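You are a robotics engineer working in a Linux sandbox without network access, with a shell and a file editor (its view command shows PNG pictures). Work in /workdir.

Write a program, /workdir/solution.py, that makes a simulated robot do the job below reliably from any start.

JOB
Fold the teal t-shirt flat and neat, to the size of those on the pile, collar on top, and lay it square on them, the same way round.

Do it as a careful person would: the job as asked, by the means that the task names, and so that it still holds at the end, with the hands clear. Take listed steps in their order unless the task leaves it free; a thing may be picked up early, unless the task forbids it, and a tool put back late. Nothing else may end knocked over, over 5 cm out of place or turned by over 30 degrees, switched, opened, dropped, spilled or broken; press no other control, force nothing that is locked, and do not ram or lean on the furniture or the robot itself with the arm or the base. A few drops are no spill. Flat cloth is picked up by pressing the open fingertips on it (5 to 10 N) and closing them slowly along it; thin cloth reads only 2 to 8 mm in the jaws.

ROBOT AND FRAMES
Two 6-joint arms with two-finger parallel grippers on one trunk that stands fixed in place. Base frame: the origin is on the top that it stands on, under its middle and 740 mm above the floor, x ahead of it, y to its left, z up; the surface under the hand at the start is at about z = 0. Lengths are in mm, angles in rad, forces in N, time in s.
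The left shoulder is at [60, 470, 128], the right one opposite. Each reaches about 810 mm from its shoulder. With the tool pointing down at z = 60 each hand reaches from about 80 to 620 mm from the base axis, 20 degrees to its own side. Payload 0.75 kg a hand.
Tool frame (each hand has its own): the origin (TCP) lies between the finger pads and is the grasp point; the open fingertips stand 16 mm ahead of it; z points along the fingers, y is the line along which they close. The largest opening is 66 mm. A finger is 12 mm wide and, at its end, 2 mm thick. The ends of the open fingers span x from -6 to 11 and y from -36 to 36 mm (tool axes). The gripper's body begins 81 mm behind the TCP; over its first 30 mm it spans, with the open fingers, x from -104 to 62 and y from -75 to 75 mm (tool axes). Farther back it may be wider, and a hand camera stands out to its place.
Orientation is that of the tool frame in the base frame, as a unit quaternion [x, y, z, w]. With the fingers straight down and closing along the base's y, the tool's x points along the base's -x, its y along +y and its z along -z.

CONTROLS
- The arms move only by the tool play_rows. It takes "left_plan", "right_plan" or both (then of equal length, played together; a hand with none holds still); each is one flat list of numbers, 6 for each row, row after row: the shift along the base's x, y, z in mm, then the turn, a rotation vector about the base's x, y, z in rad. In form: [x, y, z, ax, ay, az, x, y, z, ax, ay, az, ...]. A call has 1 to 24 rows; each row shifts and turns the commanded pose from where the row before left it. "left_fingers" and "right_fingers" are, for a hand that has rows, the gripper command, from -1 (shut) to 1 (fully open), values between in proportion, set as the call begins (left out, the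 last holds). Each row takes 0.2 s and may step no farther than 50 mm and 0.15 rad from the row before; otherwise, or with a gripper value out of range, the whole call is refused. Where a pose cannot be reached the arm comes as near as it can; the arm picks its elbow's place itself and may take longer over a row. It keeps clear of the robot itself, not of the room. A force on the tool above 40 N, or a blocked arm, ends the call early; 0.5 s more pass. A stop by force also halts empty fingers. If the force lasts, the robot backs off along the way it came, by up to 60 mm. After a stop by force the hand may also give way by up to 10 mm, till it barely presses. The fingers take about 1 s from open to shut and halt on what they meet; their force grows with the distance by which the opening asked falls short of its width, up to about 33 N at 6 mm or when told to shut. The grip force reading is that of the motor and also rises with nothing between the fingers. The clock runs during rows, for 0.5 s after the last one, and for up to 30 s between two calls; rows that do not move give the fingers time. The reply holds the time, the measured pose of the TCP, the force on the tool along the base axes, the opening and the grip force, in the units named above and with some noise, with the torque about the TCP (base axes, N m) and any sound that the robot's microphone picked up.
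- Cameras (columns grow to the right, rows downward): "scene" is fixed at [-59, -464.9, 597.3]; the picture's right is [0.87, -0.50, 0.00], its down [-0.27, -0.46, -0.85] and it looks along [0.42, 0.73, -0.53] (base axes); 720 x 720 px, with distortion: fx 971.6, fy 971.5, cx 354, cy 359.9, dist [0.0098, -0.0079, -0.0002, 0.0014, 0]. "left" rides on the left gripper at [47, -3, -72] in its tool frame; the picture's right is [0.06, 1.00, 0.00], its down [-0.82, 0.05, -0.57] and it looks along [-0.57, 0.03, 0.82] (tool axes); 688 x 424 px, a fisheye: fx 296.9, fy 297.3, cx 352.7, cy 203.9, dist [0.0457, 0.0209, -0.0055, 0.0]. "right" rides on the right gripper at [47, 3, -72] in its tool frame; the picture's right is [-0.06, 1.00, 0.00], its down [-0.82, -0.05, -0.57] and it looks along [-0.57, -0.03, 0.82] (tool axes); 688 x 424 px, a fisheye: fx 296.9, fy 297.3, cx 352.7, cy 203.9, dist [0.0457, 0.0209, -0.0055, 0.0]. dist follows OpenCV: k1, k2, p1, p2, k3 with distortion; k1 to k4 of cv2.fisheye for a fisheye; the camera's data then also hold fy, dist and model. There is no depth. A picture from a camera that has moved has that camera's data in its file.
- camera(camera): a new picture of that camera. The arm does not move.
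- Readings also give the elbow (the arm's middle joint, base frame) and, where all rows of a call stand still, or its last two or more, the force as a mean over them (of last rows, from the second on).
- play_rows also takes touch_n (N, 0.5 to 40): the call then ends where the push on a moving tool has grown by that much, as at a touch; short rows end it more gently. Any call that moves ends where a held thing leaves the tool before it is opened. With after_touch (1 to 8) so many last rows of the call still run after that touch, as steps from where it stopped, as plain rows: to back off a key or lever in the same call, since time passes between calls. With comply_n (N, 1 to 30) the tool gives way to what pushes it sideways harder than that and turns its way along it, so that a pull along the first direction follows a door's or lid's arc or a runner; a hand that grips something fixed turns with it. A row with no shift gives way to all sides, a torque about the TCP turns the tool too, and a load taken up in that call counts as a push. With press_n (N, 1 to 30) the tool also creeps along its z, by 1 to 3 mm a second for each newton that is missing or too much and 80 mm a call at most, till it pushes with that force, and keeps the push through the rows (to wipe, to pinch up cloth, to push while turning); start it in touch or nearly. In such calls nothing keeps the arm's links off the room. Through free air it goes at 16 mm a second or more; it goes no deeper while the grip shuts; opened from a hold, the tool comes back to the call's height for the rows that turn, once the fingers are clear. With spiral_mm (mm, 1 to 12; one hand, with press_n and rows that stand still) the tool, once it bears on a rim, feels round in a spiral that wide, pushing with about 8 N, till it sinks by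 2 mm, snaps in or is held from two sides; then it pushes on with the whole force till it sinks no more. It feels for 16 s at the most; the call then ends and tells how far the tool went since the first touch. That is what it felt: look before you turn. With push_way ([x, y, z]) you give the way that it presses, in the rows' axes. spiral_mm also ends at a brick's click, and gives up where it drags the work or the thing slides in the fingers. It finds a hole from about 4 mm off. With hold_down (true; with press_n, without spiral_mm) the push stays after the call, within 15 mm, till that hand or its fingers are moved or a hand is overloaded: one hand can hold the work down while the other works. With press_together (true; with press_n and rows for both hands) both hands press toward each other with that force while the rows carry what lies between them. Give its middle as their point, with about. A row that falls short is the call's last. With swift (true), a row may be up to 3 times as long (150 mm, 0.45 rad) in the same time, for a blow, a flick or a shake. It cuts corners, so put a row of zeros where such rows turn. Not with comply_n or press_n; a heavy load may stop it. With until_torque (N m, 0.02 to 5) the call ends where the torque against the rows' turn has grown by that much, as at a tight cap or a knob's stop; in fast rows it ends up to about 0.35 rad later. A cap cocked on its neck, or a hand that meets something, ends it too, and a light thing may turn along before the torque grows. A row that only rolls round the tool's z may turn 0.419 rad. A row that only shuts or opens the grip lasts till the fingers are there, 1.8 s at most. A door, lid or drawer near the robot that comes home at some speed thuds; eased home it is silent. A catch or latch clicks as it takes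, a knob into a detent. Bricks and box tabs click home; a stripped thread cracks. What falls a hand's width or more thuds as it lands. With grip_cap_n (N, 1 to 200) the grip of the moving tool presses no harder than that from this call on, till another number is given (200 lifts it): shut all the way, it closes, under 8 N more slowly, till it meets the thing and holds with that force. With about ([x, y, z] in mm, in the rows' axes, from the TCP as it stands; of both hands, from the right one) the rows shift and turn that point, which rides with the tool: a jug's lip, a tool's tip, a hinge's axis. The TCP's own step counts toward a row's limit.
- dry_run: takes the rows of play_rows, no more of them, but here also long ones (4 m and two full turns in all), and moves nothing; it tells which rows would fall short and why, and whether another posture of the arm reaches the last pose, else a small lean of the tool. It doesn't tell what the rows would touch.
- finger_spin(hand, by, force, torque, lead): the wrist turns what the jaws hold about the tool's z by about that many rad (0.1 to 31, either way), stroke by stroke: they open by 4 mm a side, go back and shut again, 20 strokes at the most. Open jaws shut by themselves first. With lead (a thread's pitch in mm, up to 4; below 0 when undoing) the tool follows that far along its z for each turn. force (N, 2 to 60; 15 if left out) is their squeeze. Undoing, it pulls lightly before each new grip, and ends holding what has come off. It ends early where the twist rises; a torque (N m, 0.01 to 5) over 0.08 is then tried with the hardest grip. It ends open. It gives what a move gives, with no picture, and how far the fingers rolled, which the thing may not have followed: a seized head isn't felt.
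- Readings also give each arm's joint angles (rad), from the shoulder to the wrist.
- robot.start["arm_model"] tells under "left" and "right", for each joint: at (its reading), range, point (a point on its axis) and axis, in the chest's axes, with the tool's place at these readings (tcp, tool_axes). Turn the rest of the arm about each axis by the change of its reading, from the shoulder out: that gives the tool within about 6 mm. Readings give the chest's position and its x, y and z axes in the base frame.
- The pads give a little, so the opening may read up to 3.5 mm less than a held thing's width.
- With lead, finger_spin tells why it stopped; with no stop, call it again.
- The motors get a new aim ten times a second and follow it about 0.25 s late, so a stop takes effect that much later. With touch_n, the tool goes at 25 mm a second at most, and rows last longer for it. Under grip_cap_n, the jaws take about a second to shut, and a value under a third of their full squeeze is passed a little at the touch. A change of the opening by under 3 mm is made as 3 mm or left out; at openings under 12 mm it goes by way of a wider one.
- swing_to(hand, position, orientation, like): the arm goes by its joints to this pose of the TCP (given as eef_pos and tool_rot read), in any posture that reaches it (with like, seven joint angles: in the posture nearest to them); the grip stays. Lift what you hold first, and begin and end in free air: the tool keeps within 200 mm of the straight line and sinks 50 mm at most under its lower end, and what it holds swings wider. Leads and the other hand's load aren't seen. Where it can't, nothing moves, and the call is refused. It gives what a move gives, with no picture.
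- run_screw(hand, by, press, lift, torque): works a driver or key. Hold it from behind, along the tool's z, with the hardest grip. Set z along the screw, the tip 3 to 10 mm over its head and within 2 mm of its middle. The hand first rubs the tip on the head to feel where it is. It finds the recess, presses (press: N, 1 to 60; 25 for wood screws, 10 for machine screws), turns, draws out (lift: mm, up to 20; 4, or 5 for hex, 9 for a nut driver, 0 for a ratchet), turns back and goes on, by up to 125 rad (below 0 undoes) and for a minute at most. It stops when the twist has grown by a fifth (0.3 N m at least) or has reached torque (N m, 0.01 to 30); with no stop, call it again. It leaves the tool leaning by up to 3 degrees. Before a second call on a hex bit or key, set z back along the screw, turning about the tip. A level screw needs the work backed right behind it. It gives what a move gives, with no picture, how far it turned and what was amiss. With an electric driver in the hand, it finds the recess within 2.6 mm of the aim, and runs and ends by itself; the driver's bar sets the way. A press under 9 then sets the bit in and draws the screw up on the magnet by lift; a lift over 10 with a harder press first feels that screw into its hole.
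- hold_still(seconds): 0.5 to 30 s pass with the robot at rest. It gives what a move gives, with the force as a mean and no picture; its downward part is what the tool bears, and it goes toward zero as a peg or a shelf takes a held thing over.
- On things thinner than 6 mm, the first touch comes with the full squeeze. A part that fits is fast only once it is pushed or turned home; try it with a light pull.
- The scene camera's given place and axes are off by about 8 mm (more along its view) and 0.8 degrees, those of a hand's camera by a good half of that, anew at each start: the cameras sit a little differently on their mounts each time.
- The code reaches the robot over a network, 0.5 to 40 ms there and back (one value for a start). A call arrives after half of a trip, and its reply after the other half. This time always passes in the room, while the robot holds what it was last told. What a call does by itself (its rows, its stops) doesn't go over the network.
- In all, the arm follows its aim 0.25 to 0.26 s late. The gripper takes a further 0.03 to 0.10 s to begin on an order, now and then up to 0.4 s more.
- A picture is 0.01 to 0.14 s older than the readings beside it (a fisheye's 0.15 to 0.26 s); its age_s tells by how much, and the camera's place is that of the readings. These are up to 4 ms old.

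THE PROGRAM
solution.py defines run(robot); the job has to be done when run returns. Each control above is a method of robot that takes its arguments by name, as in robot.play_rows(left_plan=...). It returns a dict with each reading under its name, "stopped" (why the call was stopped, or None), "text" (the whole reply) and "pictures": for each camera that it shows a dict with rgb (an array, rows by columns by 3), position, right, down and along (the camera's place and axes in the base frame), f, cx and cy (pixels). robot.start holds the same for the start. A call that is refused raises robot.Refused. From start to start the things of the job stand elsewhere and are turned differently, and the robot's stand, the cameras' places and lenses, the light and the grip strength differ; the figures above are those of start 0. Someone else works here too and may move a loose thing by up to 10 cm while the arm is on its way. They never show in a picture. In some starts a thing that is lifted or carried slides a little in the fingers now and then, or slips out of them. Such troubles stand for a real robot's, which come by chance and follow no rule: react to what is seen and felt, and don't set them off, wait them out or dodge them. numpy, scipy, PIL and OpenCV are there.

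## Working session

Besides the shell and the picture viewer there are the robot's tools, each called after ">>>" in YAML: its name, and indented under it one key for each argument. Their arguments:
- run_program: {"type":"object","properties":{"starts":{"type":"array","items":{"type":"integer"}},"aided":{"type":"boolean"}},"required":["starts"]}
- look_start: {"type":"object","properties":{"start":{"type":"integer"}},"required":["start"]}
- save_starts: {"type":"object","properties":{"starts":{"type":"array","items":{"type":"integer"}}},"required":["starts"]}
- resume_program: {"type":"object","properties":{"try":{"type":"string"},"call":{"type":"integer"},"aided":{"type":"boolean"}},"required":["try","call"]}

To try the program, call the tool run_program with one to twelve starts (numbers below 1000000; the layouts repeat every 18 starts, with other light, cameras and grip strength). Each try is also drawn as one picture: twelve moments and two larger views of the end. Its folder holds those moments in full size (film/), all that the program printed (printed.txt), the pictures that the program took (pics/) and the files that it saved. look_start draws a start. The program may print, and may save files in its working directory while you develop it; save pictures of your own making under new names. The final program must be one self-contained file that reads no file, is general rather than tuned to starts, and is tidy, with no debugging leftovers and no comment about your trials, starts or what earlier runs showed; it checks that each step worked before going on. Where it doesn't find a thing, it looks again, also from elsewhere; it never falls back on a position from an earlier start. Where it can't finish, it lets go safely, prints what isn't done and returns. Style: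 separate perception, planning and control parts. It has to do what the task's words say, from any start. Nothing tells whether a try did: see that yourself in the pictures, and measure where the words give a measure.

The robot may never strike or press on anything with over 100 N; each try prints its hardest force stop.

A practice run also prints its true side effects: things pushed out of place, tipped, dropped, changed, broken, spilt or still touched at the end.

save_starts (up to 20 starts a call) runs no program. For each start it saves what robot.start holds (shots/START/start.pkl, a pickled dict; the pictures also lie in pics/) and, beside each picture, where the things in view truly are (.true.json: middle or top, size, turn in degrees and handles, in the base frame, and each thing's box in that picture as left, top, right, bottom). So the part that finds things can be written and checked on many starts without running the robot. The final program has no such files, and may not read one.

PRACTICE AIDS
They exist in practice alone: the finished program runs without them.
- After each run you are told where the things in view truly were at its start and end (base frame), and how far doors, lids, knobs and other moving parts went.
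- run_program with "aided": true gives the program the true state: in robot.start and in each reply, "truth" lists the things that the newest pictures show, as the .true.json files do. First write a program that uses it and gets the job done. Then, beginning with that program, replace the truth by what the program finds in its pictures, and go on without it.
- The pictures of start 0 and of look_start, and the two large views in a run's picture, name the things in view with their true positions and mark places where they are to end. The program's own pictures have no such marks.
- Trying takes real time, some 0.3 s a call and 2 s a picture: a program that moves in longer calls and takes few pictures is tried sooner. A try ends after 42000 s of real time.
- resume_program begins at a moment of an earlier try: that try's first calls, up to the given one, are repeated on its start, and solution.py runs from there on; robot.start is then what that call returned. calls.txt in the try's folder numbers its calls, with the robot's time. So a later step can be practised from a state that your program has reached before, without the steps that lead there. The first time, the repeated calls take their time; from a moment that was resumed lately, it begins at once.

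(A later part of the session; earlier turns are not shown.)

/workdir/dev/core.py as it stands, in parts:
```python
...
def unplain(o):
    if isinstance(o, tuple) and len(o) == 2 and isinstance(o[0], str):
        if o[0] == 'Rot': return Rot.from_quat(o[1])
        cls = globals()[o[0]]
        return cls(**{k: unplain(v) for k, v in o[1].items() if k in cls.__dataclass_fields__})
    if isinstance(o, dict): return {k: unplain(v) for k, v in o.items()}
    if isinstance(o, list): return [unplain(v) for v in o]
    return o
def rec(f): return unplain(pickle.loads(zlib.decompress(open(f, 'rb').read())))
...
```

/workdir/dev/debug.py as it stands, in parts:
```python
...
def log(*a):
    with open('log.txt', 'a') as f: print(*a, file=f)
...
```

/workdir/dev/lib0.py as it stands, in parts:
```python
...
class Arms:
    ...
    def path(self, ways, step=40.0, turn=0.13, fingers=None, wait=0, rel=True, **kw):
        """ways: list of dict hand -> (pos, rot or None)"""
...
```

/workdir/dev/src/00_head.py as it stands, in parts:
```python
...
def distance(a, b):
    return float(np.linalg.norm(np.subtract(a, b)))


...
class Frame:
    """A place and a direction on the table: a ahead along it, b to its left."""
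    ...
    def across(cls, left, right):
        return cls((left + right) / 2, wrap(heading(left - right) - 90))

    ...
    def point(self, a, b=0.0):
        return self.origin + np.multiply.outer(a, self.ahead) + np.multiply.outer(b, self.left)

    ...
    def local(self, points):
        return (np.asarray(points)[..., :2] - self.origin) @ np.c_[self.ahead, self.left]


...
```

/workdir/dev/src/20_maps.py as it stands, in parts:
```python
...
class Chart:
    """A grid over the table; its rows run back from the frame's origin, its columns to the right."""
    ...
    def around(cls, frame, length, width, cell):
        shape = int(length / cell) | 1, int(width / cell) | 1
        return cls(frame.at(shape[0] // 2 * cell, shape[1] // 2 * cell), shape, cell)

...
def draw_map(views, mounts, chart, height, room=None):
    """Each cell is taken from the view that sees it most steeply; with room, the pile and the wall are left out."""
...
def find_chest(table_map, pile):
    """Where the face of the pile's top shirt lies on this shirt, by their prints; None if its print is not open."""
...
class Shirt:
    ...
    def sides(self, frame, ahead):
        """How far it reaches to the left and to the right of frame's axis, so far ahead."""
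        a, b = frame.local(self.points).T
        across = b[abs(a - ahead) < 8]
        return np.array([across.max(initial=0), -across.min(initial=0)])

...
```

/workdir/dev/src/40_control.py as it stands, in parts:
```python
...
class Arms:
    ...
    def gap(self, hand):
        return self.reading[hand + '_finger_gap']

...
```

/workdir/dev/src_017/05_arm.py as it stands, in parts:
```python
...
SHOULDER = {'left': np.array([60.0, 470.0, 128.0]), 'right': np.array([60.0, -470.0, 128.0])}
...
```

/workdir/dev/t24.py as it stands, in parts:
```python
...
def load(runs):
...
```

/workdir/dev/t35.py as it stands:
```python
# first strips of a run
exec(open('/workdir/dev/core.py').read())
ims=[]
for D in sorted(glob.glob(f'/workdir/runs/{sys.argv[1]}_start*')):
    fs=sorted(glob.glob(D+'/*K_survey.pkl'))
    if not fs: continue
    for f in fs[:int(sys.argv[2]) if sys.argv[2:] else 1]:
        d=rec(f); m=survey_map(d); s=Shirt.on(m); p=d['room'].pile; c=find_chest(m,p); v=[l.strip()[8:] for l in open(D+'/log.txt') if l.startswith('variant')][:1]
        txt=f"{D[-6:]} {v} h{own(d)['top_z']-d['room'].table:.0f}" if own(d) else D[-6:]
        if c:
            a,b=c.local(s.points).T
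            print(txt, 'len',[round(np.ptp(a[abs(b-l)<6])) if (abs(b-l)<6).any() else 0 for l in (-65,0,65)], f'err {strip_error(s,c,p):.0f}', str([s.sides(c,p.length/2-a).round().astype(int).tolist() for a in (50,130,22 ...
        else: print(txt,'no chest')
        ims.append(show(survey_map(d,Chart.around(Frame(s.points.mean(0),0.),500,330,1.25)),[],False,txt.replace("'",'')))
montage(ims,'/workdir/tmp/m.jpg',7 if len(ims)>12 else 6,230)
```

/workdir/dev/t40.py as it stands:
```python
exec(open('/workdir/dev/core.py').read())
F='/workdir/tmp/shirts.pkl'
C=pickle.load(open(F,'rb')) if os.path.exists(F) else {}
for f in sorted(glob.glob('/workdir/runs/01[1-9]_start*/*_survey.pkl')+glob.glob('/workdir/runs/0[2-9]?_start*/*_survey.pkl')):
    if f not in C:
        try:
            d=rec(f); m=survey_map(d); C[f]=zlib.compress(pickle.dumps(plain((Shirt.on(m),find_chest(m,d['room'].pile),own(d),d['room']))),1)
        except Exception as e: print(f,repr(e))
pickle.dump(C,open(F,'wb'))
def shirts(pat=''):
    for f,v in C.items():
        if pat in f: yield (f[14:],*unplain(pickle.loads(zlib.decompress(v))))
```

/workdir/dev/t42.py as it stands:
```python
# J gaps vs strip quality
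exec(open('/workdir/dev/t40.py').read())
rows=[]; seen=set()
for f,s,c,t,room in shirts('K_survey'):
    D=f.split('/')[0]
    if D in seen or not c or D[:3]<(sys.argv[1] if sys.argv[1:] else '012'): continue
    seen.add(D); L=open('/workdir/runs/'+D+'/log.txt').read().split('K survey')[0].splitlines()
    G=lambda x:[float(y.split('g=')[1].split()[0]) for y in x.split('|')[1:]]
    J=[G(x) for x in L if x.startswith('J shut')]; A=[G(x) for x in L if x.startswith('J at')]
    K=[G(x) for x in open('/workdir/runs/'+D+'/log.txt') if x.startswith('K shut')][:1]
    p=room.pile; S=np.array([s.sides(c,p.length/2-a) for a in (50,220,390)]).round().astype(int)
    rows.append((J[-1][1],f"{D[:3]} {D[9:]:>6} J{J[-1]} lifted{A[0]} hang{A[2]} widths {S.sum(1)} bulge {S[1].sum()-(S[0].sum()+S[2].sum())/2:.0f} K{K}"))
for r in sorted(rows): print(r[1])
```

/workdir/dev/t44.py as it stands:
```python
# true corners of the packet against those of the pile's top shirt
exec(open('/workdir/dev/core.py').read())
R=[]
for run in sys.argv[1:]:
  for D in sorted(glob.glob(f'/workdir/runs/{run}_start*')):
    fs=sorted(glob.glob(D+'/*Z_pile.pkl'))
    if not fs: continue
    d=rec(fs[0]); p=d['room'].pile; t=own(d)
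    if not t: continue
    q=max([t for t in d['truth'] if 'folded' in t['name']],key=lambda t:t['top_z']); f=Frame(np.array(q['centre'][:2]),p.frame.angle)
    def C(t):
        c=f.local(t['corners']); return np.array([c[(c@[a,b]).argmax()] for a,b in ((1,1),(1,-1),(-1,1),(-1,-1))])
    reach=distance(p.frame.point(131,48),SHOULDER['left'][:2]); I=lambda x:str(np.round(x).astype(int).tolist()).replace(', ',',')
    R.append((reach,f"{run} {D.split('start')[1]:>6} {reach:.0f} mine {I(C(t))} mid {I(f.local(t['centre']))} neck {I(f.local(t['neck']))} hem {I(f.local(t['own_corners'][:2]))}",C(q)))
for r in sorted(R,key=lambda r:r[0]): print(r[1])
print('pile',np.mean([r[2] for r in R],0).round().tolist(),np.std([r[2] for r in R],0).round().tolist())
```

```bash
cd /workdir/dev; grep -h -B1 -A1 '!!' ../runs/014_start883937/log.txt ../runs/016_start568180/log.txt ../runs/016_start815510/log.txt | cut -c1-230; cat > t51.py <<'E'
# how far the arms end from the sum of their rows; least elbow angle
import pickle,numpy as np,glob,sys
def moves(D):
    f=open(D+'/moves.pkl','rb'); o=[]
    while 1:
        try: o.append(pickle.load(f))
        except EOFError: return o
R=[]
for run in sys.argv[1:]:
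  for D in sorted(glob.glob(f'/workdir/runs/{run}_start*')):
    if '018_start92820' in D: continue
    M=moves(D)
    for a,b in zip(M,M[1:]):
        for h in ('left','right'):
            if h+'_plan' in b[1] and 'press_n' not in b[1]:
                r=np.reshape(b[1][h+'_plan'],(-1,6)); R.append((np.linalg.norm(np.array(a[2][h+'_eef_pos'])+r[:,:3].sum(0)-b[2][h+'_eef_pos']),b[2][h+'_joint angles'][3],b[2][h+'_joint angles'][5],D[14:],b[0],b[2]['t'],h,len(r),[v for k,v in b[2].items() if 'reach' in k]))
for k,sg in ((0,-1),(1,1),(2,-1)):
    R.sort(key=lambda r:sg*r[k]); print()
    for r in R[:6]: print(round(r[0]),*r[1:])
print(np.percentile([r[0] for r in R],[50,90,99,99.9]))
E
python3 t51.py 013 014 015 016 017 018 | cut -c1-200; python3 t49.py 018; python3 t44.py 018; python3 t42.py 018; python3 t50.py 018; python3 t27.py 018
```

```text
A aim t=493.5 w=2581 right shift=[19. 17.] differs=0.031
   !! A 495.0 right hand out of reach, appro row 4 (row 4: joint 2 at its end (1 is at the shoulder); short by 8.0 mm and 0.0 rad)
   !! A 495.9 right hand out of reach, appro row 1 (row 1: joint 2 at its end (1 is at the shoulder); short by 9.0 mm and 0.0 rad)
A pressed t=497.6 w=2602 | l [ 99 103  -2] e=[1.2 0.  6. ] yaw=10 tilt=[0 0] g=42.8 F=[0 0 2] | r [562 114  -2] e=[-10.9  -5.6  11.1] yaw=41 tilt=[36 31] g=42.8 F=[3 4 1]
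A shut t=504.1 w=2717 | l [ 99 103  -2] e=[ 1.9 -1.   1.5] yaw=10 tilt=[0 0] g=3.7 F=[0 1 8] | r [562 114  -2] e=[-9.5 -1.9  6.7] yaw=41 tilt=[37 32] g=3.5 F=[6 8 9]
   !! A 504.9 right hand out of reach, appro row 1 (row 1: joint 2 at its end (1 is at the shoulder); short by 13.0 mm and 0.0 rad)
A at t=504.9 w=2730 | l [101 102  25] e=[ -0.3   0.8 -14.5] yaw=10 tilt=[0 2] g=3.5 F=[ 0 -1 -4] | r [552 112  30] e=[ -1.4  -3.  -17.8] yaw=40 tilt=[36 31] g=3.5 F=[-5 -6  1]
--
J plan t=128.2 w=666 flatten cost 1370 end [array([ 98., 276.,   1.]), array([ 83., -79.,   1.])]
   !! B 135.0 left hand out of reach, approa row 16 (row 16: the arm would meet the other arm; short by 7.0 mm and 0.0 rad)
B aim t=135.0 w=672 shift=[ 1. -5. -1.  0.] differs=[4.1 0.6]
   !! B 137.6 left hand out of reach, approa row 2 (row 2: joint 2 at its end (1 is at the shoulder); short by 5.0 mm and 0.0 rad)
B pressed t=139.2 w=686 | l [ 440 -128   -9] e=[-1.3  0.5  3.8] yaw=-14 tilt=[ 47 -11] g=33.1 F=[ 1 -4  3] | r [ 85 -25  -9] e=[-1.9  1.6  2.4] yaw=-58 tilt=[-5  9] g=32.8 F=[ 0 -2 11]
B shut t=142.3 w=728 | l [ 440 -128   -9] e=[ 0.6 -0.7  3.9] yaw=-14 tilt=[ 48 -12] g=0.0 F=[ 0 -1  8] | r [ 85 -25  -9] e=[2.6 1.2 2.4] yaw=-59 tilt=[-5  9] g=2.5 F=[1 0 8]
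   !! B 144.1 left hand out of reach, approa row 1 (row 1: joint 2 at its end (1 is at the shoulder); short by 11.0 mm and 0.017 rad)
B pressed t=146.5 w=771 | l [ 440 -128   -9] e=[2.  1.5 3.8] yaw=-14 tilt=[ 48 -11] g=33.1 F=[ 3 -8  9] | r [ 85 -25  -9] e=[2.6 1.3 2.4] yaw=-59 tilt=[-5  9] g=2.5 F=[1 0 8]
B shut t=149.2 w=805 | l [ 440 -128   -9] e=[6.7 3.4 3.8] yaw=-13 tilt=[ 48 -12] g=1.4 F=[ 3 -8 10] | r [ 85 -25  -9] e=[2.6 1.3 2.4] yaw=-59 tilt=[-5  9] g=2.5 F=[1 1 8]
   !! B 150.2 left hand out of reach, approa row 2 (row 2: joint 2 at its end (1 is at the shoulder); short by 10.0 mm and 0.0 rad)
B at t=150.2 w=817 | l [ 447 -124   20] e=[-3.2 -1.   0.5] yaw=-13 tilt=[ 47 -11] g=1.4 F=[-1  8  0] | r [ 88 -23  19] e=[-2.  -3.  -4.9] yaw=-59 tilt=[-5  6] g=2.5 F=[ 1  1 -4]
--
B aim t=143.5 w=767 shift=[-1.  6. -1. -2.] differs=[0.8 0.8]
   !! B 144.5 right hand out of reach, appro row 2 (row 2: the arm would meet the robot's body; short by 3.0 mm and 0.0 rad)
B pressed t=147.3 w=788 | l [ 411 -106   -6] e=[ 0.  -5.   3.5] yaw=-197 tilt=[ 38 -12] g=32.6 F=[-3  5  5] | r [88 -1 -6] e=[0.1 3.2 2.3] yaw=-57 tilt=[-10  16] g=32.8 F=[2 0 9]

49 0.358 0.735 014_start883937 A 504.9 right 3 ['row 1 (row 1: joint 2 at its end (1 is at the shoulder); short by 13.0 mm and 0.0 rad)']
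45 0.693 0.916 013_start220894 U 256.8 left 5 []
40 0.572 0.993 013_start220894 U 268.6 left 5 []
39 0.749 0.785 013_start220894 U 278.8 left 3 []
39 0.703 1.145 013_start947895 U 267.4 left 5 []
35 0.738 1.11 013_start808770 U 265.2 left 5 []

26 0.29 0.801 014_start883937 A 495.9 right 3 ['row 1 (row 1: joint 2 at its end (1 is at the shoulder); short by 9.0 mm and 0.0 rad)']
13 0.297 0.799 014_start883937 A 495.0 right 6 ['row 4 (row 4: joint 2 at its end (1 is at the shoulder); short by 8.0 mm and 0.0 rad)']
34 0.319 1.131 016_start568180 B 150.2 left 3 ['row 2 (row 2: joint 2 at its end (1 is at the shoulder); short by 10.0 mm and 0.0 rad)']
7 0.347 1.122 016_start568180 B 136.6 left 5 []
49 0.358 0.735 014_start883937 A 504.9 right 3 ['row 1 (row 1: joint 2 at its end (1 is at the shoulder); short by 13.0 mm and 0.0 rad)']
9 0.358 1.103 016_start568180 B 137.6 left 3 ['row 2 (row 2: joint 2 at its end (1 is at the shoulder); short by 5.0 mm and 0.0 rad)']

6 0.778 2.053 013_start810171  13.6 right 11 []
7 0.784 2.049 013_start787667  14.5 right 11 []
1 0.808 2.049 018_start611956  13.9 right 11 []
6 1.133 2.049 018_start882810 B 81.3 left 11 []
20 0.855 2.047 018_start769039 A 62.0 right 18 []
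5 1.129 2.047 016_start91116 B 80.8 left 11 []
[ 4.20594817 15.3550373  23.62705658 29.43749697]
018 194555    72    69   145  -109    27  -108   -37     5    83    89    79    78   172 hem [3,-6] [3,-37] sl [5,42,-12,-90] [38,45,21,-72]
018 253696    80    66   154  -109    36  -106   -34     2    90    89    78    76   179 hem [56,13] [52,-9] sl [23,41,-23,-84] [40,51,7,-71]
018 317627    80    63   153  -103    43  -100   -26    -6    98    84    77    77   184 hem [29,8] [63,-9] sl [2,30,-21,-74] [4,28,-7,-73]
018 413174    79    67   145  -107    40  -107   -30    -4   106    90    78    77   196 hem [11,22] [67,7] sl [11,23,-26,-95] [16,27,13,-79]
018 448898    73    75   151  -103    31   -99   -38     4    97    91    78    76   188 hem [0,-3] [51,-28] sl [23,36,-17,-104] [37,56,9,-87]
018 496600    96    65   159  -104    53  -106   -24    11    90   130    85    78   220 hem [17,-7] [12,-63] sl [-10,55,-8,-56] [27,19,31,-5]
018 611956    79    74   149  -105    37  -102   -36    -3    91    88    76    79   179 hem [9,14] [42,-13] sl [14,32,-20,-101] [22,47,29,-9]
018 634189    76    70   137  -104    44  -105   -39    12    87    91    80    75   178 hem [-5,-1] [32,-15] sl [9,32,-10,-91] [21,39,29,-37]
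018 769039    84    66   149  -103    38  -105   -27     7    97    85    80    79   182 hem [7,0] [62,-31] sl [3,23,-19,-95] [11,29,18,-22]
018 882810    86    70   143  -105    47  -101   -36    -2    92    93    77    78   185 hem [-6,2] [27,-39] sl [0,31,-21,-81] [15,37,19,-51]
018 981638    93    75   162  -101    43  -104   -29    -4    91   112    85    80   203 hem [21,1] [44,-48] sl [7,61,8,-65] [47,28,33,6]
018   mean    82    69   150  -105    40  -104   -32     2    93    95    79    78   188
           tripL tripR  hemW   pLa   pLb   pRa   pRb  land  maxL  maxR rearL rearR width
018 317627 596 mine [[83,100],[99,-72],[-102,71],[-106,-60]] mid [-11,5] neck [98,-5] hem [[99,61],[97,-10]]
018 413174 608 mine [[77,106],[101,-72],[-97,68],[-94,-71]] mid [-10,1] neck [95,3] hem [[95,65],[60,6]]
018 611956 614 mine [[99,89],[97,-72],[-101,72],[-101,-70]] mid [-5,6] neck [97,13] hem [[106,43],[77,-12]]
018 981638 618 mine [[93,88],[82,-100],[-102,81],[-102,-72]] mid [-8,0] neck [95,7] hem [[95,46],[88,-46]]
018 882810 633 mine [[76,88],[102,-69],[-98,80],[-91,-74]] mid [-9,0] neck [100,-3] hem [[73,25],[84,-41]]
018 253696 653 mine [[98,94],[88,-80],[-94,80],[-104,-61]] mid [-8,6] neck [94,15] hem [[107,51],[53,-10]]
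018 194555 663 mine [[106,78],[91,-80],[-89,81],[-103,-56]] mid [-4,2] neck [103,-2] hem [[101,4],[69,-37]]
018 448898 669 mine [[98,95],[103,-61],[-98,70],[-105,-56]] mid [-7,3] neck [99,7] hem [[102,52],[70,-28]]
018 769039 683 mine [[100,94],[105,-67],[-91,82],[-103,-62]] mid [-4,8] neck [102,-5] hem [[111,65],[76,-27]]
018 634189 731 mine [[104,74],[95,-82],[-100,63],[-104,-71]] mid [-6,0] neck [101,1] hem [[108,32],[73,-15]]
018 496600 741 mine [[95,68],[80,-109],[-96,86],[-102,-66]] mid [-7,-1] neck [99,-23] hem [[69,16],[97,-60]]
pile [[91.0, 92.0], [89.0, -95.0], [-113.0, 70.0], [-115.0, -70.0]] [[1.0, 1.0], [1.0, 1.0], [1.0, 1.0], [1.0, 1.0]]
018 194555 hang hem [-15,-4,-200,-9,-27,-180] neck [31,-11,-191] land [134,5] end hem [92,-1,60,-42] neck [94,-7] max [83,89]
018 253696 hang hem [-6,44,-207,-14,-9,-181] neck [44,19,-176] land [131,2] end hem [101,50,48,-12] neck [88,14] max [90,89]
018 317627 hang hem [-13,59,-195,-17,-6,-192] neck [27,-2,-174] land [133,-6] end hem [94,69,92,-3] neck [94,3] max [98,84]
018 413174 hang hem [-6,55,-196,-17,7,-186] neck [33,-10,-189] land [133,-4] end hem [90,71,55,12] neck [90,9] max [106,90]
018 448898 hang hem [-14,35,-201,-16,-21,-193] neck [33,4,-185] land [130,4] end hem [97,48,66,-32] neck [94,2] max [97,91]
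018 496600 hang hem [-21,-1,-192,-16,-48,-200] neck [34,-13,-180] land [131,11] end hem [60,1,87,-75] neck [89,-38] max [90,130]
018 611956 hang hem [-22,29,-202,-28,-10,-186] neck [31,-1,-182] land [132,-3] end hem [99,45,70,-10] neck [90,15] max [91,88]
018 634189 hang hem [-3,17,-206,-28,-17,-190] neck [28,-3,-191] land [133,12] end hem [103,20,68,-27] neck [96,-11] max [87,91]
018 769039 hang hem [-5,26,-214,-36,-33,-194] neck [33,-20,-188] land [133,7] end hem [102,55,67,-38] neck [93,-16] max [97,85]
018 882810 hang hem [-24,13,-196,-25,-29,-189] neck [25,-9,-185] land [131,-2] end hem [62,29,73,-37] neck [90,2] max [92,93]
018 981638 hang hem [-16,31,-201,-8,-41,-190] neck [36,-6,-184] land [133,-4] end hem [95,47,88,-45] neck [94,8] max [91,112]
194555 L11 h[21 33 45] sd 7.3 print [-2  5] -4 err 12 thick 38 neck [94, -2] hem [[92, 3], [60, -37]] sl [[38, 45], [21, -72]]
253696 L4 h[22 32 46] sd 7.8 print [-2  3] 3 err 10 thick 37 neck [88, 16] hem [[101, 52], [48, -9]] sl [[40, 51], [7, -71]]
317627 L17 h[23 33 44] sd 7.8 print [-3 -8] 0 err 8 thick 36 neck [94, -3] hem [[94, 63], [92, -9]] sl [[4, 28], [-7, -73]]
413174 L2 h[21 36 45] sd 8.4 print [-1 -1] 2 err 13 thick 40 neck [90, 5] hem [[90, 67], [55, 7]] sl [[16, 27], [13, -79]]
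448898 L14 h[22 34 41] sd 5.9 print [-1 10] 3 err 16 thick 37 neck [94, 6] hem [[97, 51], [66, -28]] sl [[37, 56], [9, -87]]
496600 L16 h[23 38 59] sd 12.4 print [ -7 -23] -8 err 39 thick 52 neck [89, -27] hem [[60, 12], [87, -63]] sl [[27, 19], [31, -5]]
611956 L10 h[18 35 44] sd 8.2 print [-2  6] 3 err 12 thick 38 neck [90, 12] hem [[99, 42], [70, -13]] sl [[22, 47], [29, -9]]
634189 L13 h[16 36 42] sd 9.2 print [-2 -5] 0 err 5 thick 36 neck [96, 1] hem [[103, 32], [68, -15]] sl [[21, 39], [29, -37]]
769039 L7 h[23 38 46] sd 7.0 print [ 1 -3] 0 err 10 thick 39 neck [93, -9] hem [[102, 62], [67, -31]] sl [[11, 29], [18, -22]]
882810 L0 h[22 32 47] sd 8.5 print [-2 -5] -1 err 10 thick 44 neck [90, 0] hem [[62, 27], [73, -39]] sl [[15, 37], [19, -51]]
981638 L8 h[18 34 41] sd 7.1 print [-5  0] 0 err 19 thick 33 neck [94, 4] hem [[95, 44], [88, -48]] sl [[47, 28], [33, 6]]Traceback (most recent call last):
  File "/workdir/dev/t42.py", line 12, in <module>
    rows.append((J[-1][1],f"{D[:3]} {D[9:]:>6} J{J[-1]} lifted{A[0]} hang{A[2]} widths {S.sum(1)} bulge {S[1].sum()-(S[0].sum()+S[2].sum())/2:.0f} K{K}"))
                 ~~~~~^^^
IndexError: list index out of range
```

View /workdir/tmp/m.jpg

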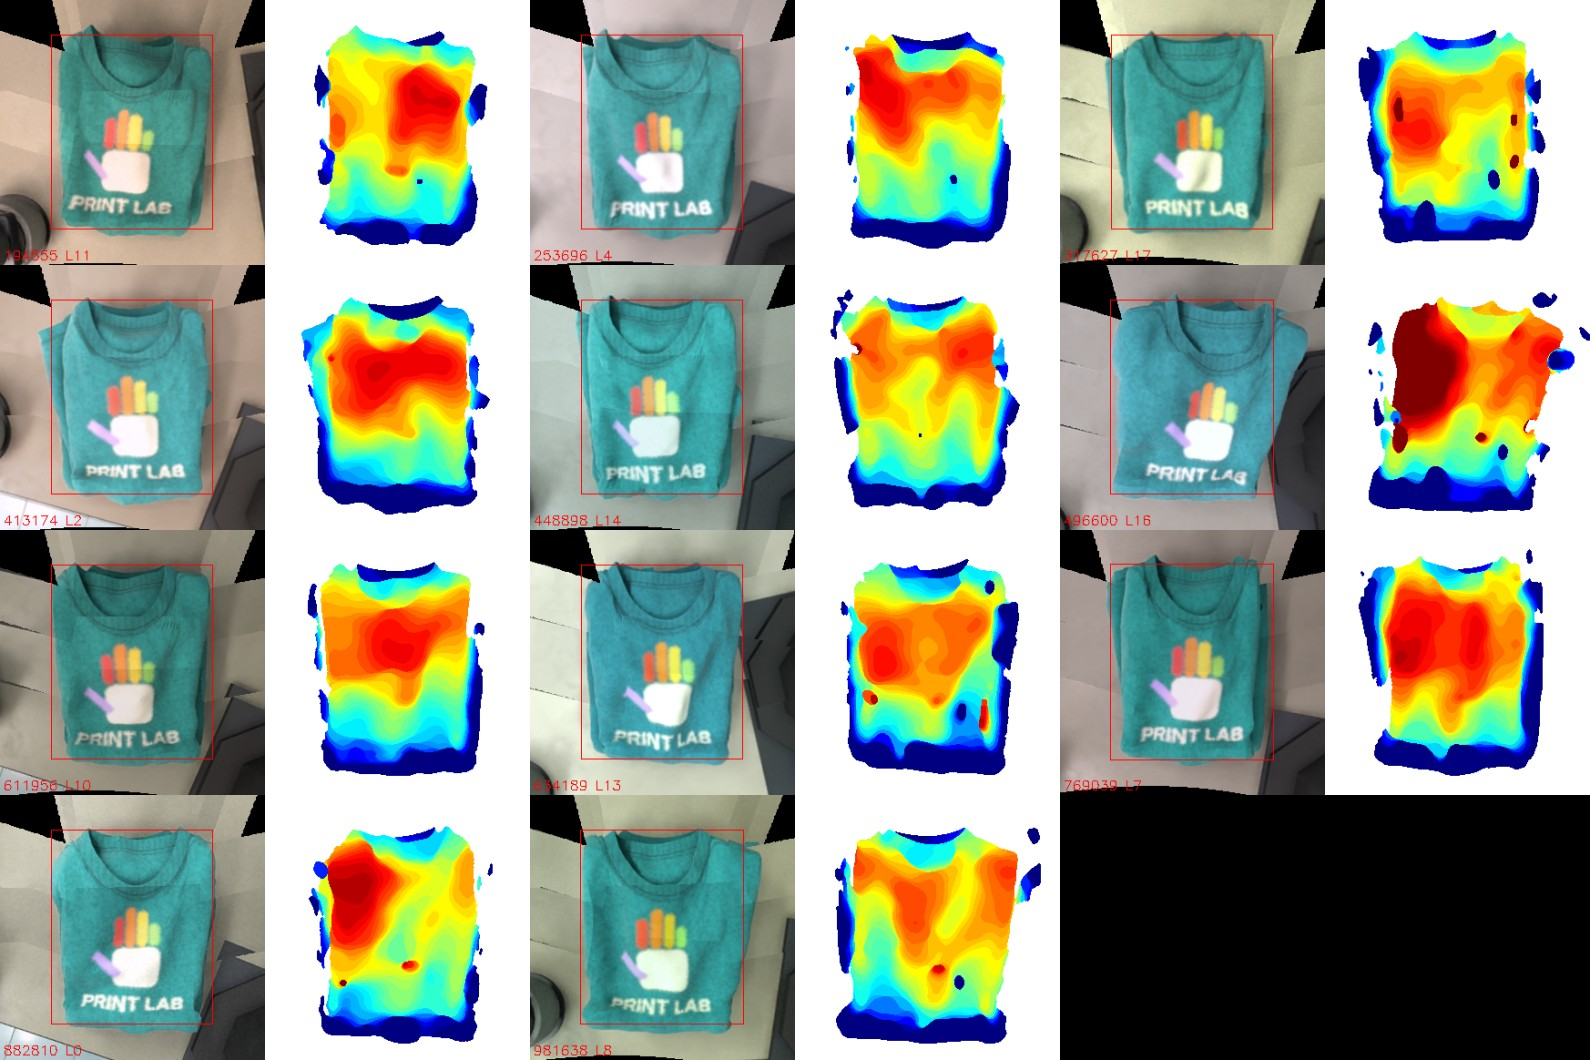

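```bash
cd /workdir/dev; cat > t52.py <<'E'
# table of strip shape, pinch and outcome, for regressions
exec(open('/workdir/dev/t40.py').read())
Z=pickle.load(open('/workdir/tmp/flare.pkl','rb'))
F3='/workdir/tmp/tab.pkl'; T=pickle.load(open(F3,'rb')) if os.path.exists(F3) else {}
for D in sorted(Z):
    if D in T: continue
    p,O,t=unplain(Z[D]); fz=sorted(glob.glob(D+'/*Z_pile.pkl'))[0]; d=rec(fz)
    txt=open(D+'/log.txt').read().split('Z pile')[0]; L=txt.split('K shut')[-1].splitlines(); A=[x for x in L if x.startswith('K at')]
    def P(x,key): return np.array([np.array(y.split(key+'[')[1].split(']')[0].split(),float) for y in x.split('|')[1:]])
    pos=lambda x:P(x,' ')+P(x,'e='); gap=lambda x:[float(y.split('g=')[1].split()[0]) for y in x.split('|')[1:]]
    S=[x for x in shirts(D[14:]+'/') if x[0].split('/')[1]<os.path.basename(fz)]; _,sh,c,t0,_=S[-1]; _,sj,cj,tj,_=S[-2]
    LJ=txt.split('J shut')[-1].splitlines(); AJ=[x for x in LJ if x.startswith('J at')]
    top=draw_map(d['data'][0],d['mounts'],Chart.around(p.frame,290,290,1.0),p.top+30); ch=find_chest(top,p)
    r=dict(zip('cL cR sL sR mL mR hL hR'.split(),np.ravel([sh.sides(c,p.length/2-a) for a in (60,140,250,390)])))
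    r.update(zip('pLa pLb pRa pRb'.split(),c.local(pos(A[0])).ravel())); r.update(zip(('gL','gR'),gap(A[1])))
    r.update(zip(('jS','jH'),cj.local(pos(AJ[0]))[:,1])); r.update(zip(('gS','gH'),gap(AJ[2]))); r.update(zip(('zS','zH'),pos(AJ[3])[:,2]-d['room'].table))
    r.update(land=p.frame.local(pos(A[3]).mean(0))[1],reach=distance(pos(A[3])[0,:2],SHOULDER['left'][:2]),angle=p.frame.angle,dz=-np.diff(pos(A[3])[:,2]-P(A[3],' ')[:,2])[0],dz2=-np.diff(pos(A[4])[:,2]-P(A[4],' ')[:,2])[0],dz0=-np.diff(P(A[3],' ')[:,2])[0])
    r.update(zip('tLa tLb tRa tRb'.split(),(P(A[4],'tilt=')@np.c_[p.frame.ahead,p.frame.left]).ravel()))
    r.update(zip('t0L t0R'.split(),P(A[0],'tilt=')@c.left))
    r.update(maxL=O[9:,0].max(),maxR=O[9:,1].max(),neck=p.frame.local(t['neck'])[1] if t else (p.frame.local(ch.point(97))[1] if ch else np.nan),thick=t['top_z']-max(q['top_z'] for q in d['truth'] if 'folded' in q['name']) if t else np.nan)
    T[D]=r
pickle.dump(T,open(F3,'wb'))
N=list(next(iter(T.values()))); X={n:np.array([r[n] for r in T.values()]) for n in N}; names=[D[14:17]+' '+D[23:] for D in T]
def table(cols,key,sel=None):
    print(' '*10,' '.join(f'{c:>5}' for c in cols))
    for i in np.argsort(X[key]):
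        if sel is None or sel[i]: print(f'{names[i]:10}',' '.join(f'{X[c][i]:5.{int(c[0]=="g")}f}' for c in cols))
def fit(y,feats,n=4):
    ok=np.isfinite(y); use=[]; print(f'   mean {y[ok].mean():.1f} sd {y[ok].std():.1f}')
    for _ in range(n):
        def go(fs):
            M=np.c_[np.ones(ok.sum()),*[X[f][ok]-X[f][ok].mean() for f in fs]]; w=np.linalg.lstsq(M,y[ok],rcond=None)[0]; h=np.diag(M@np.linalg.pinv(M)); return np.sqrt(np.mean(((y[ok]-M@w)/(1-h))**2)),w
        f=min((f for f in feats if f not in use),key=lambda f:go(use+[f])[0]); use.append(f); e,w=go(use); print(f'   loo {e:.1f}',' '.join(f'{a}:{b:.2f}' for a,b in zip(use,w[1:])))
if __name__=='__main__':
    X['L']=X['maxL']-X['land']; X['R']=X['maxR']+X['land']; X['W']=X['L']+X['R']; X['n']=X['neck']-X['land']; X['off']=(X['L']-X['R'])/2; X['apart']=X['pLb']-X['pRb']; X['da']=X['pLa']-X['pRa']; X['pa']=(X['pLa']+X['pRa'])/2
    feats=[f for f in N if f not in('maxL','maxR','neck','thick','land')]+['apart','da','pa']
    for y in 'W L R n off thick'.split(): print(y); fit(X[y],feats)
    table('cL cR sL sR mL mR hL hR jS jH gS gH zS zH pLb pRb gL gR reach L R n W thick'.split(),'W',[n[:3]>='017' for n in names])
E
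python3 t49.py 015 >/dev/null; python3 t52.py; python3 t35.py 018
```

```text
W
   mean 198.9 sd 12.1
   loo 9.8 cL:0.90
   loo 9.5 cL:0.88 tLa:0.25
   loo 8.9 cL:0.86 tLa:0.35 pLa:-0.68
   loo 8.7 cL:0.84 tLa:0.62 pLa:-0.72 angle:0.20
L
   mean 98.7 sd 10.6
   loo 9.0 reach:-0.11
   loo 8.0 reach:-0.11 hL:0.48
   loo 7.2 reach:-0.12 hL:0.51 mR:0.56
   loo 7.0 reach:-0.11 hL:0.52 mR:0.53 gS:-4.09
R
   mean 100.2 sd 11.1
   loo 8.8 reach:0.13
   loo 7.9 reach:0.14 cL:0.47
   loo 7.3 reach:0.15 cL:0.64 da:-0.67
   loo 7.2 reach:0.14 cL:0.67 da:-0.72 dz:0.38
n
   mean 4.0 sd 12.0
   loo 9.6 reach:-0.14
   loo 9.1 reach:-0.15 da:0.61
   loo 8.9 reach:-0.16 da:0.73 pRb:-0.37
   loo 8.8 reach:-0.15 da:0.70 pRb:-0.33 gS:-4.28
off
   mean -0.7 sd 9.0
   loo 6.4 reach:-0.12
   loo 6.1 reach:-0.13 da:0.37
   loo 6.1 reach:-0.11 da:0.37 tRb:0.70
   loo 6.0 reach:-0.11 da:0.44 tRb:0.96 sR:0.25
thick
   mean 39.2 sd 4.6
   loo 4.4 t0R:1.16
   loo 4.3 t0R:1.22 cL:0.14
   loo 4.2 t0R:1.15 cL:0.15 gL:1.74
   loo 4.1 t0R:0.84 cL:0.13 gL:2.21 tLa:0.11
              cL    cR    sL    sR    mL    mR    hL    hR    jS    jH    gS    gH    zS    zH   pLb   pRb    gL    gR reach     L     R     n     W thick
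018 194555    66    71    69    98    74    68    70    75   -80   -70   3.3   3.3   161   151    30   -34   6.7   5.9   670    78    94    -7   172    38
018 634189    67    74    73    94    76    67    70    67   -80   -70   3.6   3.3   153   149    46   -36   6.9   6.6   724    75   103   -11   178    36
018 253696    60    77    73    92    83    65    98    55   -80   -56   3.8   3.8   151   150    40   -30   8.4   5.9   660    88    91    14   179    37
018 611956    65    75    73   106    82    71    85    63   -76   -64   3.8   3.1   142   150    40   -34   5.9   5.6   624    94    85    15   179    38
017 410383    82    77    87    79    94    76    83    74   -77   -67   4.4   3.9   158   157    37   -31   7.8   7.0   648    97    84     7   181    43
017 887649    76    85    83    83    87    80    89    79   -83   -72   3.6   3.3   159   159    46   -39   6.0   6.3   716    81   100    -8   181    34
018 317627    72    63    77    87    80    64    91    63   -71   -56   3.7   3.7   149   146    46   -23   6.8   7.1   612   104    78     3   182    36
018 769039    72    67    79    92    84    66    83    66   -73   -59   4.1   3.7   150   144    41   -24   6.1   6.6   689    90    92   -16   182    39
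018 882810    73    72    83    84    86    70    75    68   -77   -68   3.2   3.8   152   151    49   -32   8.0   7.0   639    94    91     2   185    44
017 419724    71    78    79    88    83    79    82    79   -79   -70   3.8   5.1   156   162    40   -39   6.1   6.1   644   101    86    14   187    36
018 448898    63    78    70   106    76    75    75    77   -75   -67   3.9   3.4   146   149    36   -35   6.2   5.7   674    93    95     2   188    37
017 19111     72    84    77    94    83    79    81    78   -82   -72   4.1   4.2   155   160    37   -37   6.6   6.6   731    78   113   -17   191    36
017 312885    75    80    81    90    82    79    80    81   -82   -69   3.8   4.2   165   161    40   -45   6.2   6.2   715    77   117   -10   194    49
018 413174    61    78    73   106    81    66    84    61   -74   -62   3.6   4.2   145   147    42   -29   6.3   6.7   621   110    86     9   196    40
017 877174    80    79    87    79    94    75    89    74   -82   -58   3.0   3.7   160   164    52   -36   6.0   6.0   737    89   109    -8   198    41
017 903461    82    86    89    85    91    82    85    74   -80   -74   3.8   4.3   163   160    40   -31   6.6   6.7   577   107    95     3   202    45
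018 981638    87    72    91    76    92    75    87    75   -73   -68   3.0   4.6   151   152    46   -26   6.8   5.3   631    95   108     8   203    33
017 355200    85    76    91    76    96    72    91    66   -78   -64   4.2   4.2   161   160    48   -32   6.4   6.4   617   106    98     9   204    31
017 100253    80    82    87    83    89    80    79    82   -81   -61   3.0   3.0   167   160    35   -36   6.9   6.2   673    97   107     3   204    46
017 619670    73    79    81    88    84    76    84    78   -82   -73   3.1   4.3   158   157    48   -41   6.6   6.6   617   113    92    10   205    37
017 733161    78    83    87    84    92    78    91    73   -84   -67   4.5   3.4   160   158    43   -45   6.7   5.6   766    93   113    -8   206    46
017 171346    75    83    81    85    83    82    82    81   -82   -69   4.3   3.4   162   163    35   -39   6.7   6.0   667    97   113    14   210    34
018 496600    91    64    94    65    96    65    87    71   -74   -55   4.1   4.4   155   153    54   -22   6.7   6.3   737    79   141   -38   220    52
194555 ['9'] h28 len [433, 422, 438] err 18 [[65,71],[68,103],[72,69],[73,70],[70,75]]
253696 ['9'] h25 len [317, 425, 378] err 23 [[59,77],[72,92],[80,66],[92,62],[98,55]]
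317627 ['12'] h33 len [422, 416, 430] err 22 [[71,62],[76,87],[80,63],[83,64],[91,63]]
413174 ['12'] h27 len [431, 426, 381] err 21 [[61,78],[72,102],[79,67],[81,63],[84,61]]
448898 ['12'] h26 len [433, 424, 430] err 21 [[63,79],[70,106],[73,75],[76,75],[75,77]]
496600 ['9'] h30 len [432, 427, 437] err 20 [[90,64],[94,65],[96,65],[93,66],[87,71]]
611956 ['12'] h34 len [429, 423, 432] err 21 [[64,76],[72,106],[79,74],[83,68],[85,63]]
634189 ['9'] h25 len [435, 430, 437] err 18 [[67,74],[71,99],[76,70],[73,65],[70,67]]
769039 ['12'] h27 len [433, 429, 440] err 21 [[71,66],[78,92],[84,66],[83,64],[83,66]]
882810 ['9'] h31 len [436, 426, 437] err 20 [[73,72],[82,87],[86,70],[84,68],[75,68]]
981638 ['9'] h29 len [438, 429, 443] err 11 [[86,72],[90,75],[93,75],[91,74],[87,75]]
```

View /workdir/tmp/m.jpg

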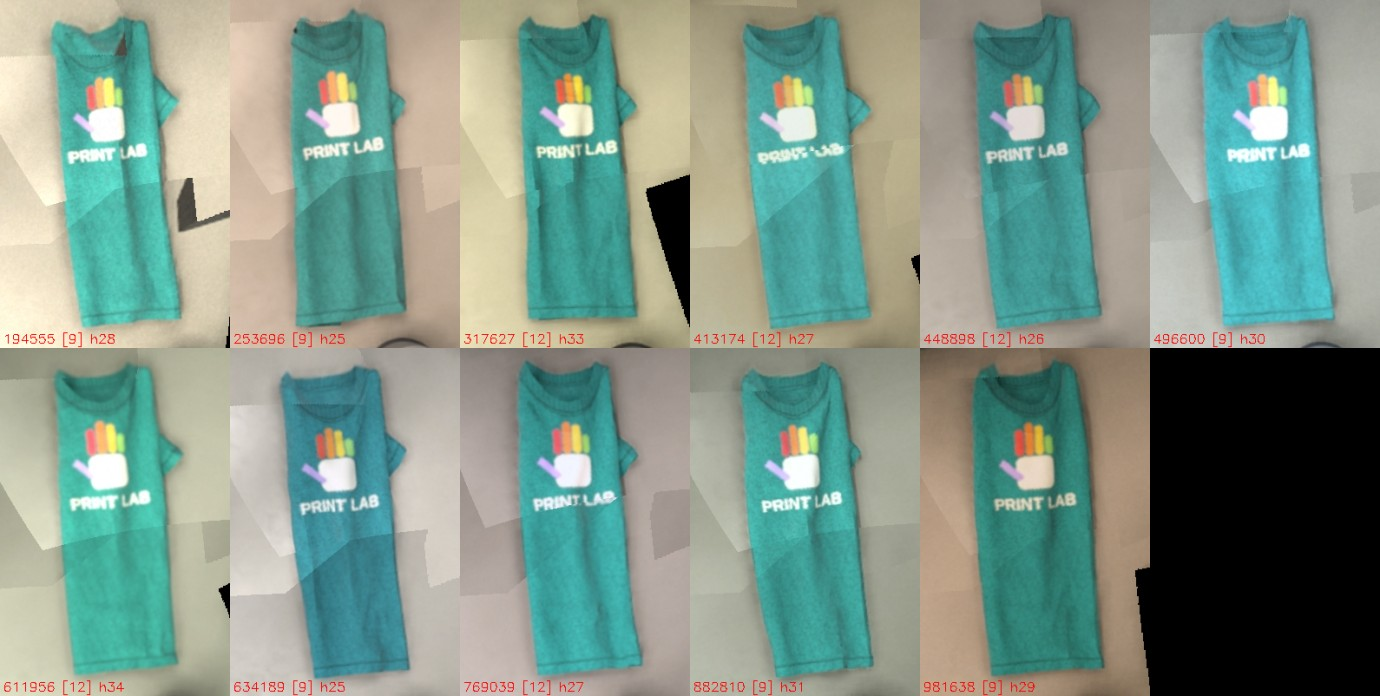

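```bash
cd /workdir/dev
grep -c 'J scene' ../runs/0*/log.txt | grep -v ':0' | cut -d/ -f3 | cut -c1-3 | uniq -c; cat > t53.py <<'E'
# J: where the lower layer ends relative to the hands
exec(open('/workdir/dev/t40.py').read())
I=lambda x:str(np.round(x).astype(int).ravel().tolist()).replace(', ',',')
def P(x,key): return np.array([np.array(y.split(key+'[')[1].split(']')[0].split(),float) for y in x.split('|')[1:]])
pos=lambda x:P(x,' ')+P(x,'e=')
for run in sys.argv[1:]:
  for D in sorted(glob.glob(f'/workdir/runs/{run}_start*')):
    txt=open(D+'/log.txt').read()
    for part in txt.split(' fold cost')[1:]:
        L=part.split(' plan t')[0].splitlines(); A=[x for x in L if x.startswith('J at')]; S=[x for x in L if 'own=' in x]
        if len(A)<6: continue
        H=P(A[5],' '); f=Frame.across(H[0,:2],H[1,:2])
        out=[f.local(np.array(eval(x.split('own=')[1].split(' neck')[0])))[:,0] for x in S]
        print(run,f'{D[23:]:>6}','down',I(np.c_[f.local(pos(A[2]))[:,0],pos(A[2])[:,2]-H[:,2]]),'turn',I(np.c_[f.local(pos(A[3]))[:,0],pos(A[3])[:,2]-H[:,2]]),'end',I(f.local(pos(A[-1]))[:,0]),'tilt',I(P(A[2],'tilt=')[0]),'sp',I(distance(*pos(A[2]))-distance(*pos(A[0]))),*map(I,out))
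E
python3 t53.py 017 018
```

```text
     10 008
      1 009
017 100253 down [30,299,28,306] turn [-144,151,-142,144] end [-1,-1] tilt [40,-32] sp [13] [-57,-24,-118,11]
017 171346 down [31,308,28,307] turn [-144,147,-139,149] end [0,-2] tilt [40,-33] sp [15] [-60,-38,-106,24]
017  19111 down [32,308,29,304] turn [-139,143,-140,146] end [-3,0] tilt [33,-41] sp [15] [-51,-32,-116,27]
017 312885 down [30,304,28,306] turn [-141,149,-139,148] end [-2,0] tilt [40,-32] sp [14] [-59,-34,-101,27]
017 355200 down [31,308,29,305] turn [-139,146,-139,145] end [1,-2] tilt [40,-33] sp [12] [-67,-44,-116,7]
017 410383 down [30,309,29,309] turn [-143,143,-142,144] end [-2,-4] tilt [33,-41] sp [9] [-59,-37,-104,15]
017 419724 down [30,308,28,303] turn [-143,143,-141,148] end [-2,1] tilt [33,-40] sp [13] [-59,-47,-110,26]
017 619670 down [31,302,28,300] turn [-138,144,-142,144] end [-1,-2] tilt [40,-33] sp [11] [-56,-29,-105,20]
017 733161 down [30,302,28,307] turn [-142,145,-145,145] end [0,-1] tilt [41,-32] sp [12] [-65,-51,-106,23]
017 877174 down [30,311,28,301] turn [-140,145,-140,149] end [-1,0] tilt [41,-33] sp [14] [-59,-39,-127,11]
017 887649 down [29,306,28,306] turn [-141,145,-140,146] end [0,0] tilt [40,-33] sp [12] [-76,-37,-110,24]
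017 903461 down [28,310,28,306] turn [-141,149,-144,144] end [1,3] tilt [40,-33] sp [10] [-51,-32,-121,8]
018 194555 down [38,303,38,303] turn [-132,142,-134,140] end [-2,0] tilt [40,-33] sp [11] [-50,-41,-94,38]
018 253696 down [39,307,37,302] turn [-133,136,-137,139] end [0,-1] tilt [33,-40] sp [12] [-90,-49,-93,34]
018 317627 down [46,298,47,295] turn [-131,135,-131,132] end [1,-1] tilt [40,-32] sp [8] [-65,-44,-66,37]
018 413174 down [47,296,46,298] turn [-129,132,-129,133] end [-1,-1] tilt [40,-32] sp [14] [-44,-55,-79,41]
018 448898 down [47,296,46,302] turn [-129,132,-130,135] end [3,0] tilt [32,-40] sp [9] [-49,-46,-91,50]
018 496600 down [38,306,35,302] turn [-137,138,-137,138] end [-1,0] tilt [33,-41] sp [13] [-57,-34,-91,21]
018 611956 down [48,297,46,298] turn [-128,131,-130,135] end [1,1] tilt [40,-33] sp [11] [-46,-52,-82,52]
018 634189 down [37,304,36,301] turn [-133,143,-134,137] end [-2,0] tilt [41,-33] sp [13] [-44,-48,-92,32]
018 769039 down [45,301,45,297] turn [-130,136,-132,134] end [0,0] tilt [33,-40] sp [9] [-41,-34,-63,55]
018 882810 down [40,305,39,306] turn [-137,138,-134,136] end [0,0] tilt [33,-40] sp [12] [-34,-42,-82,31]
018 981638 down [38,307,37,302] turn [-136,134,-137,139] end [0,-2] tilt [40,-33] sp [12] [-67,-47,-102,24]
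```

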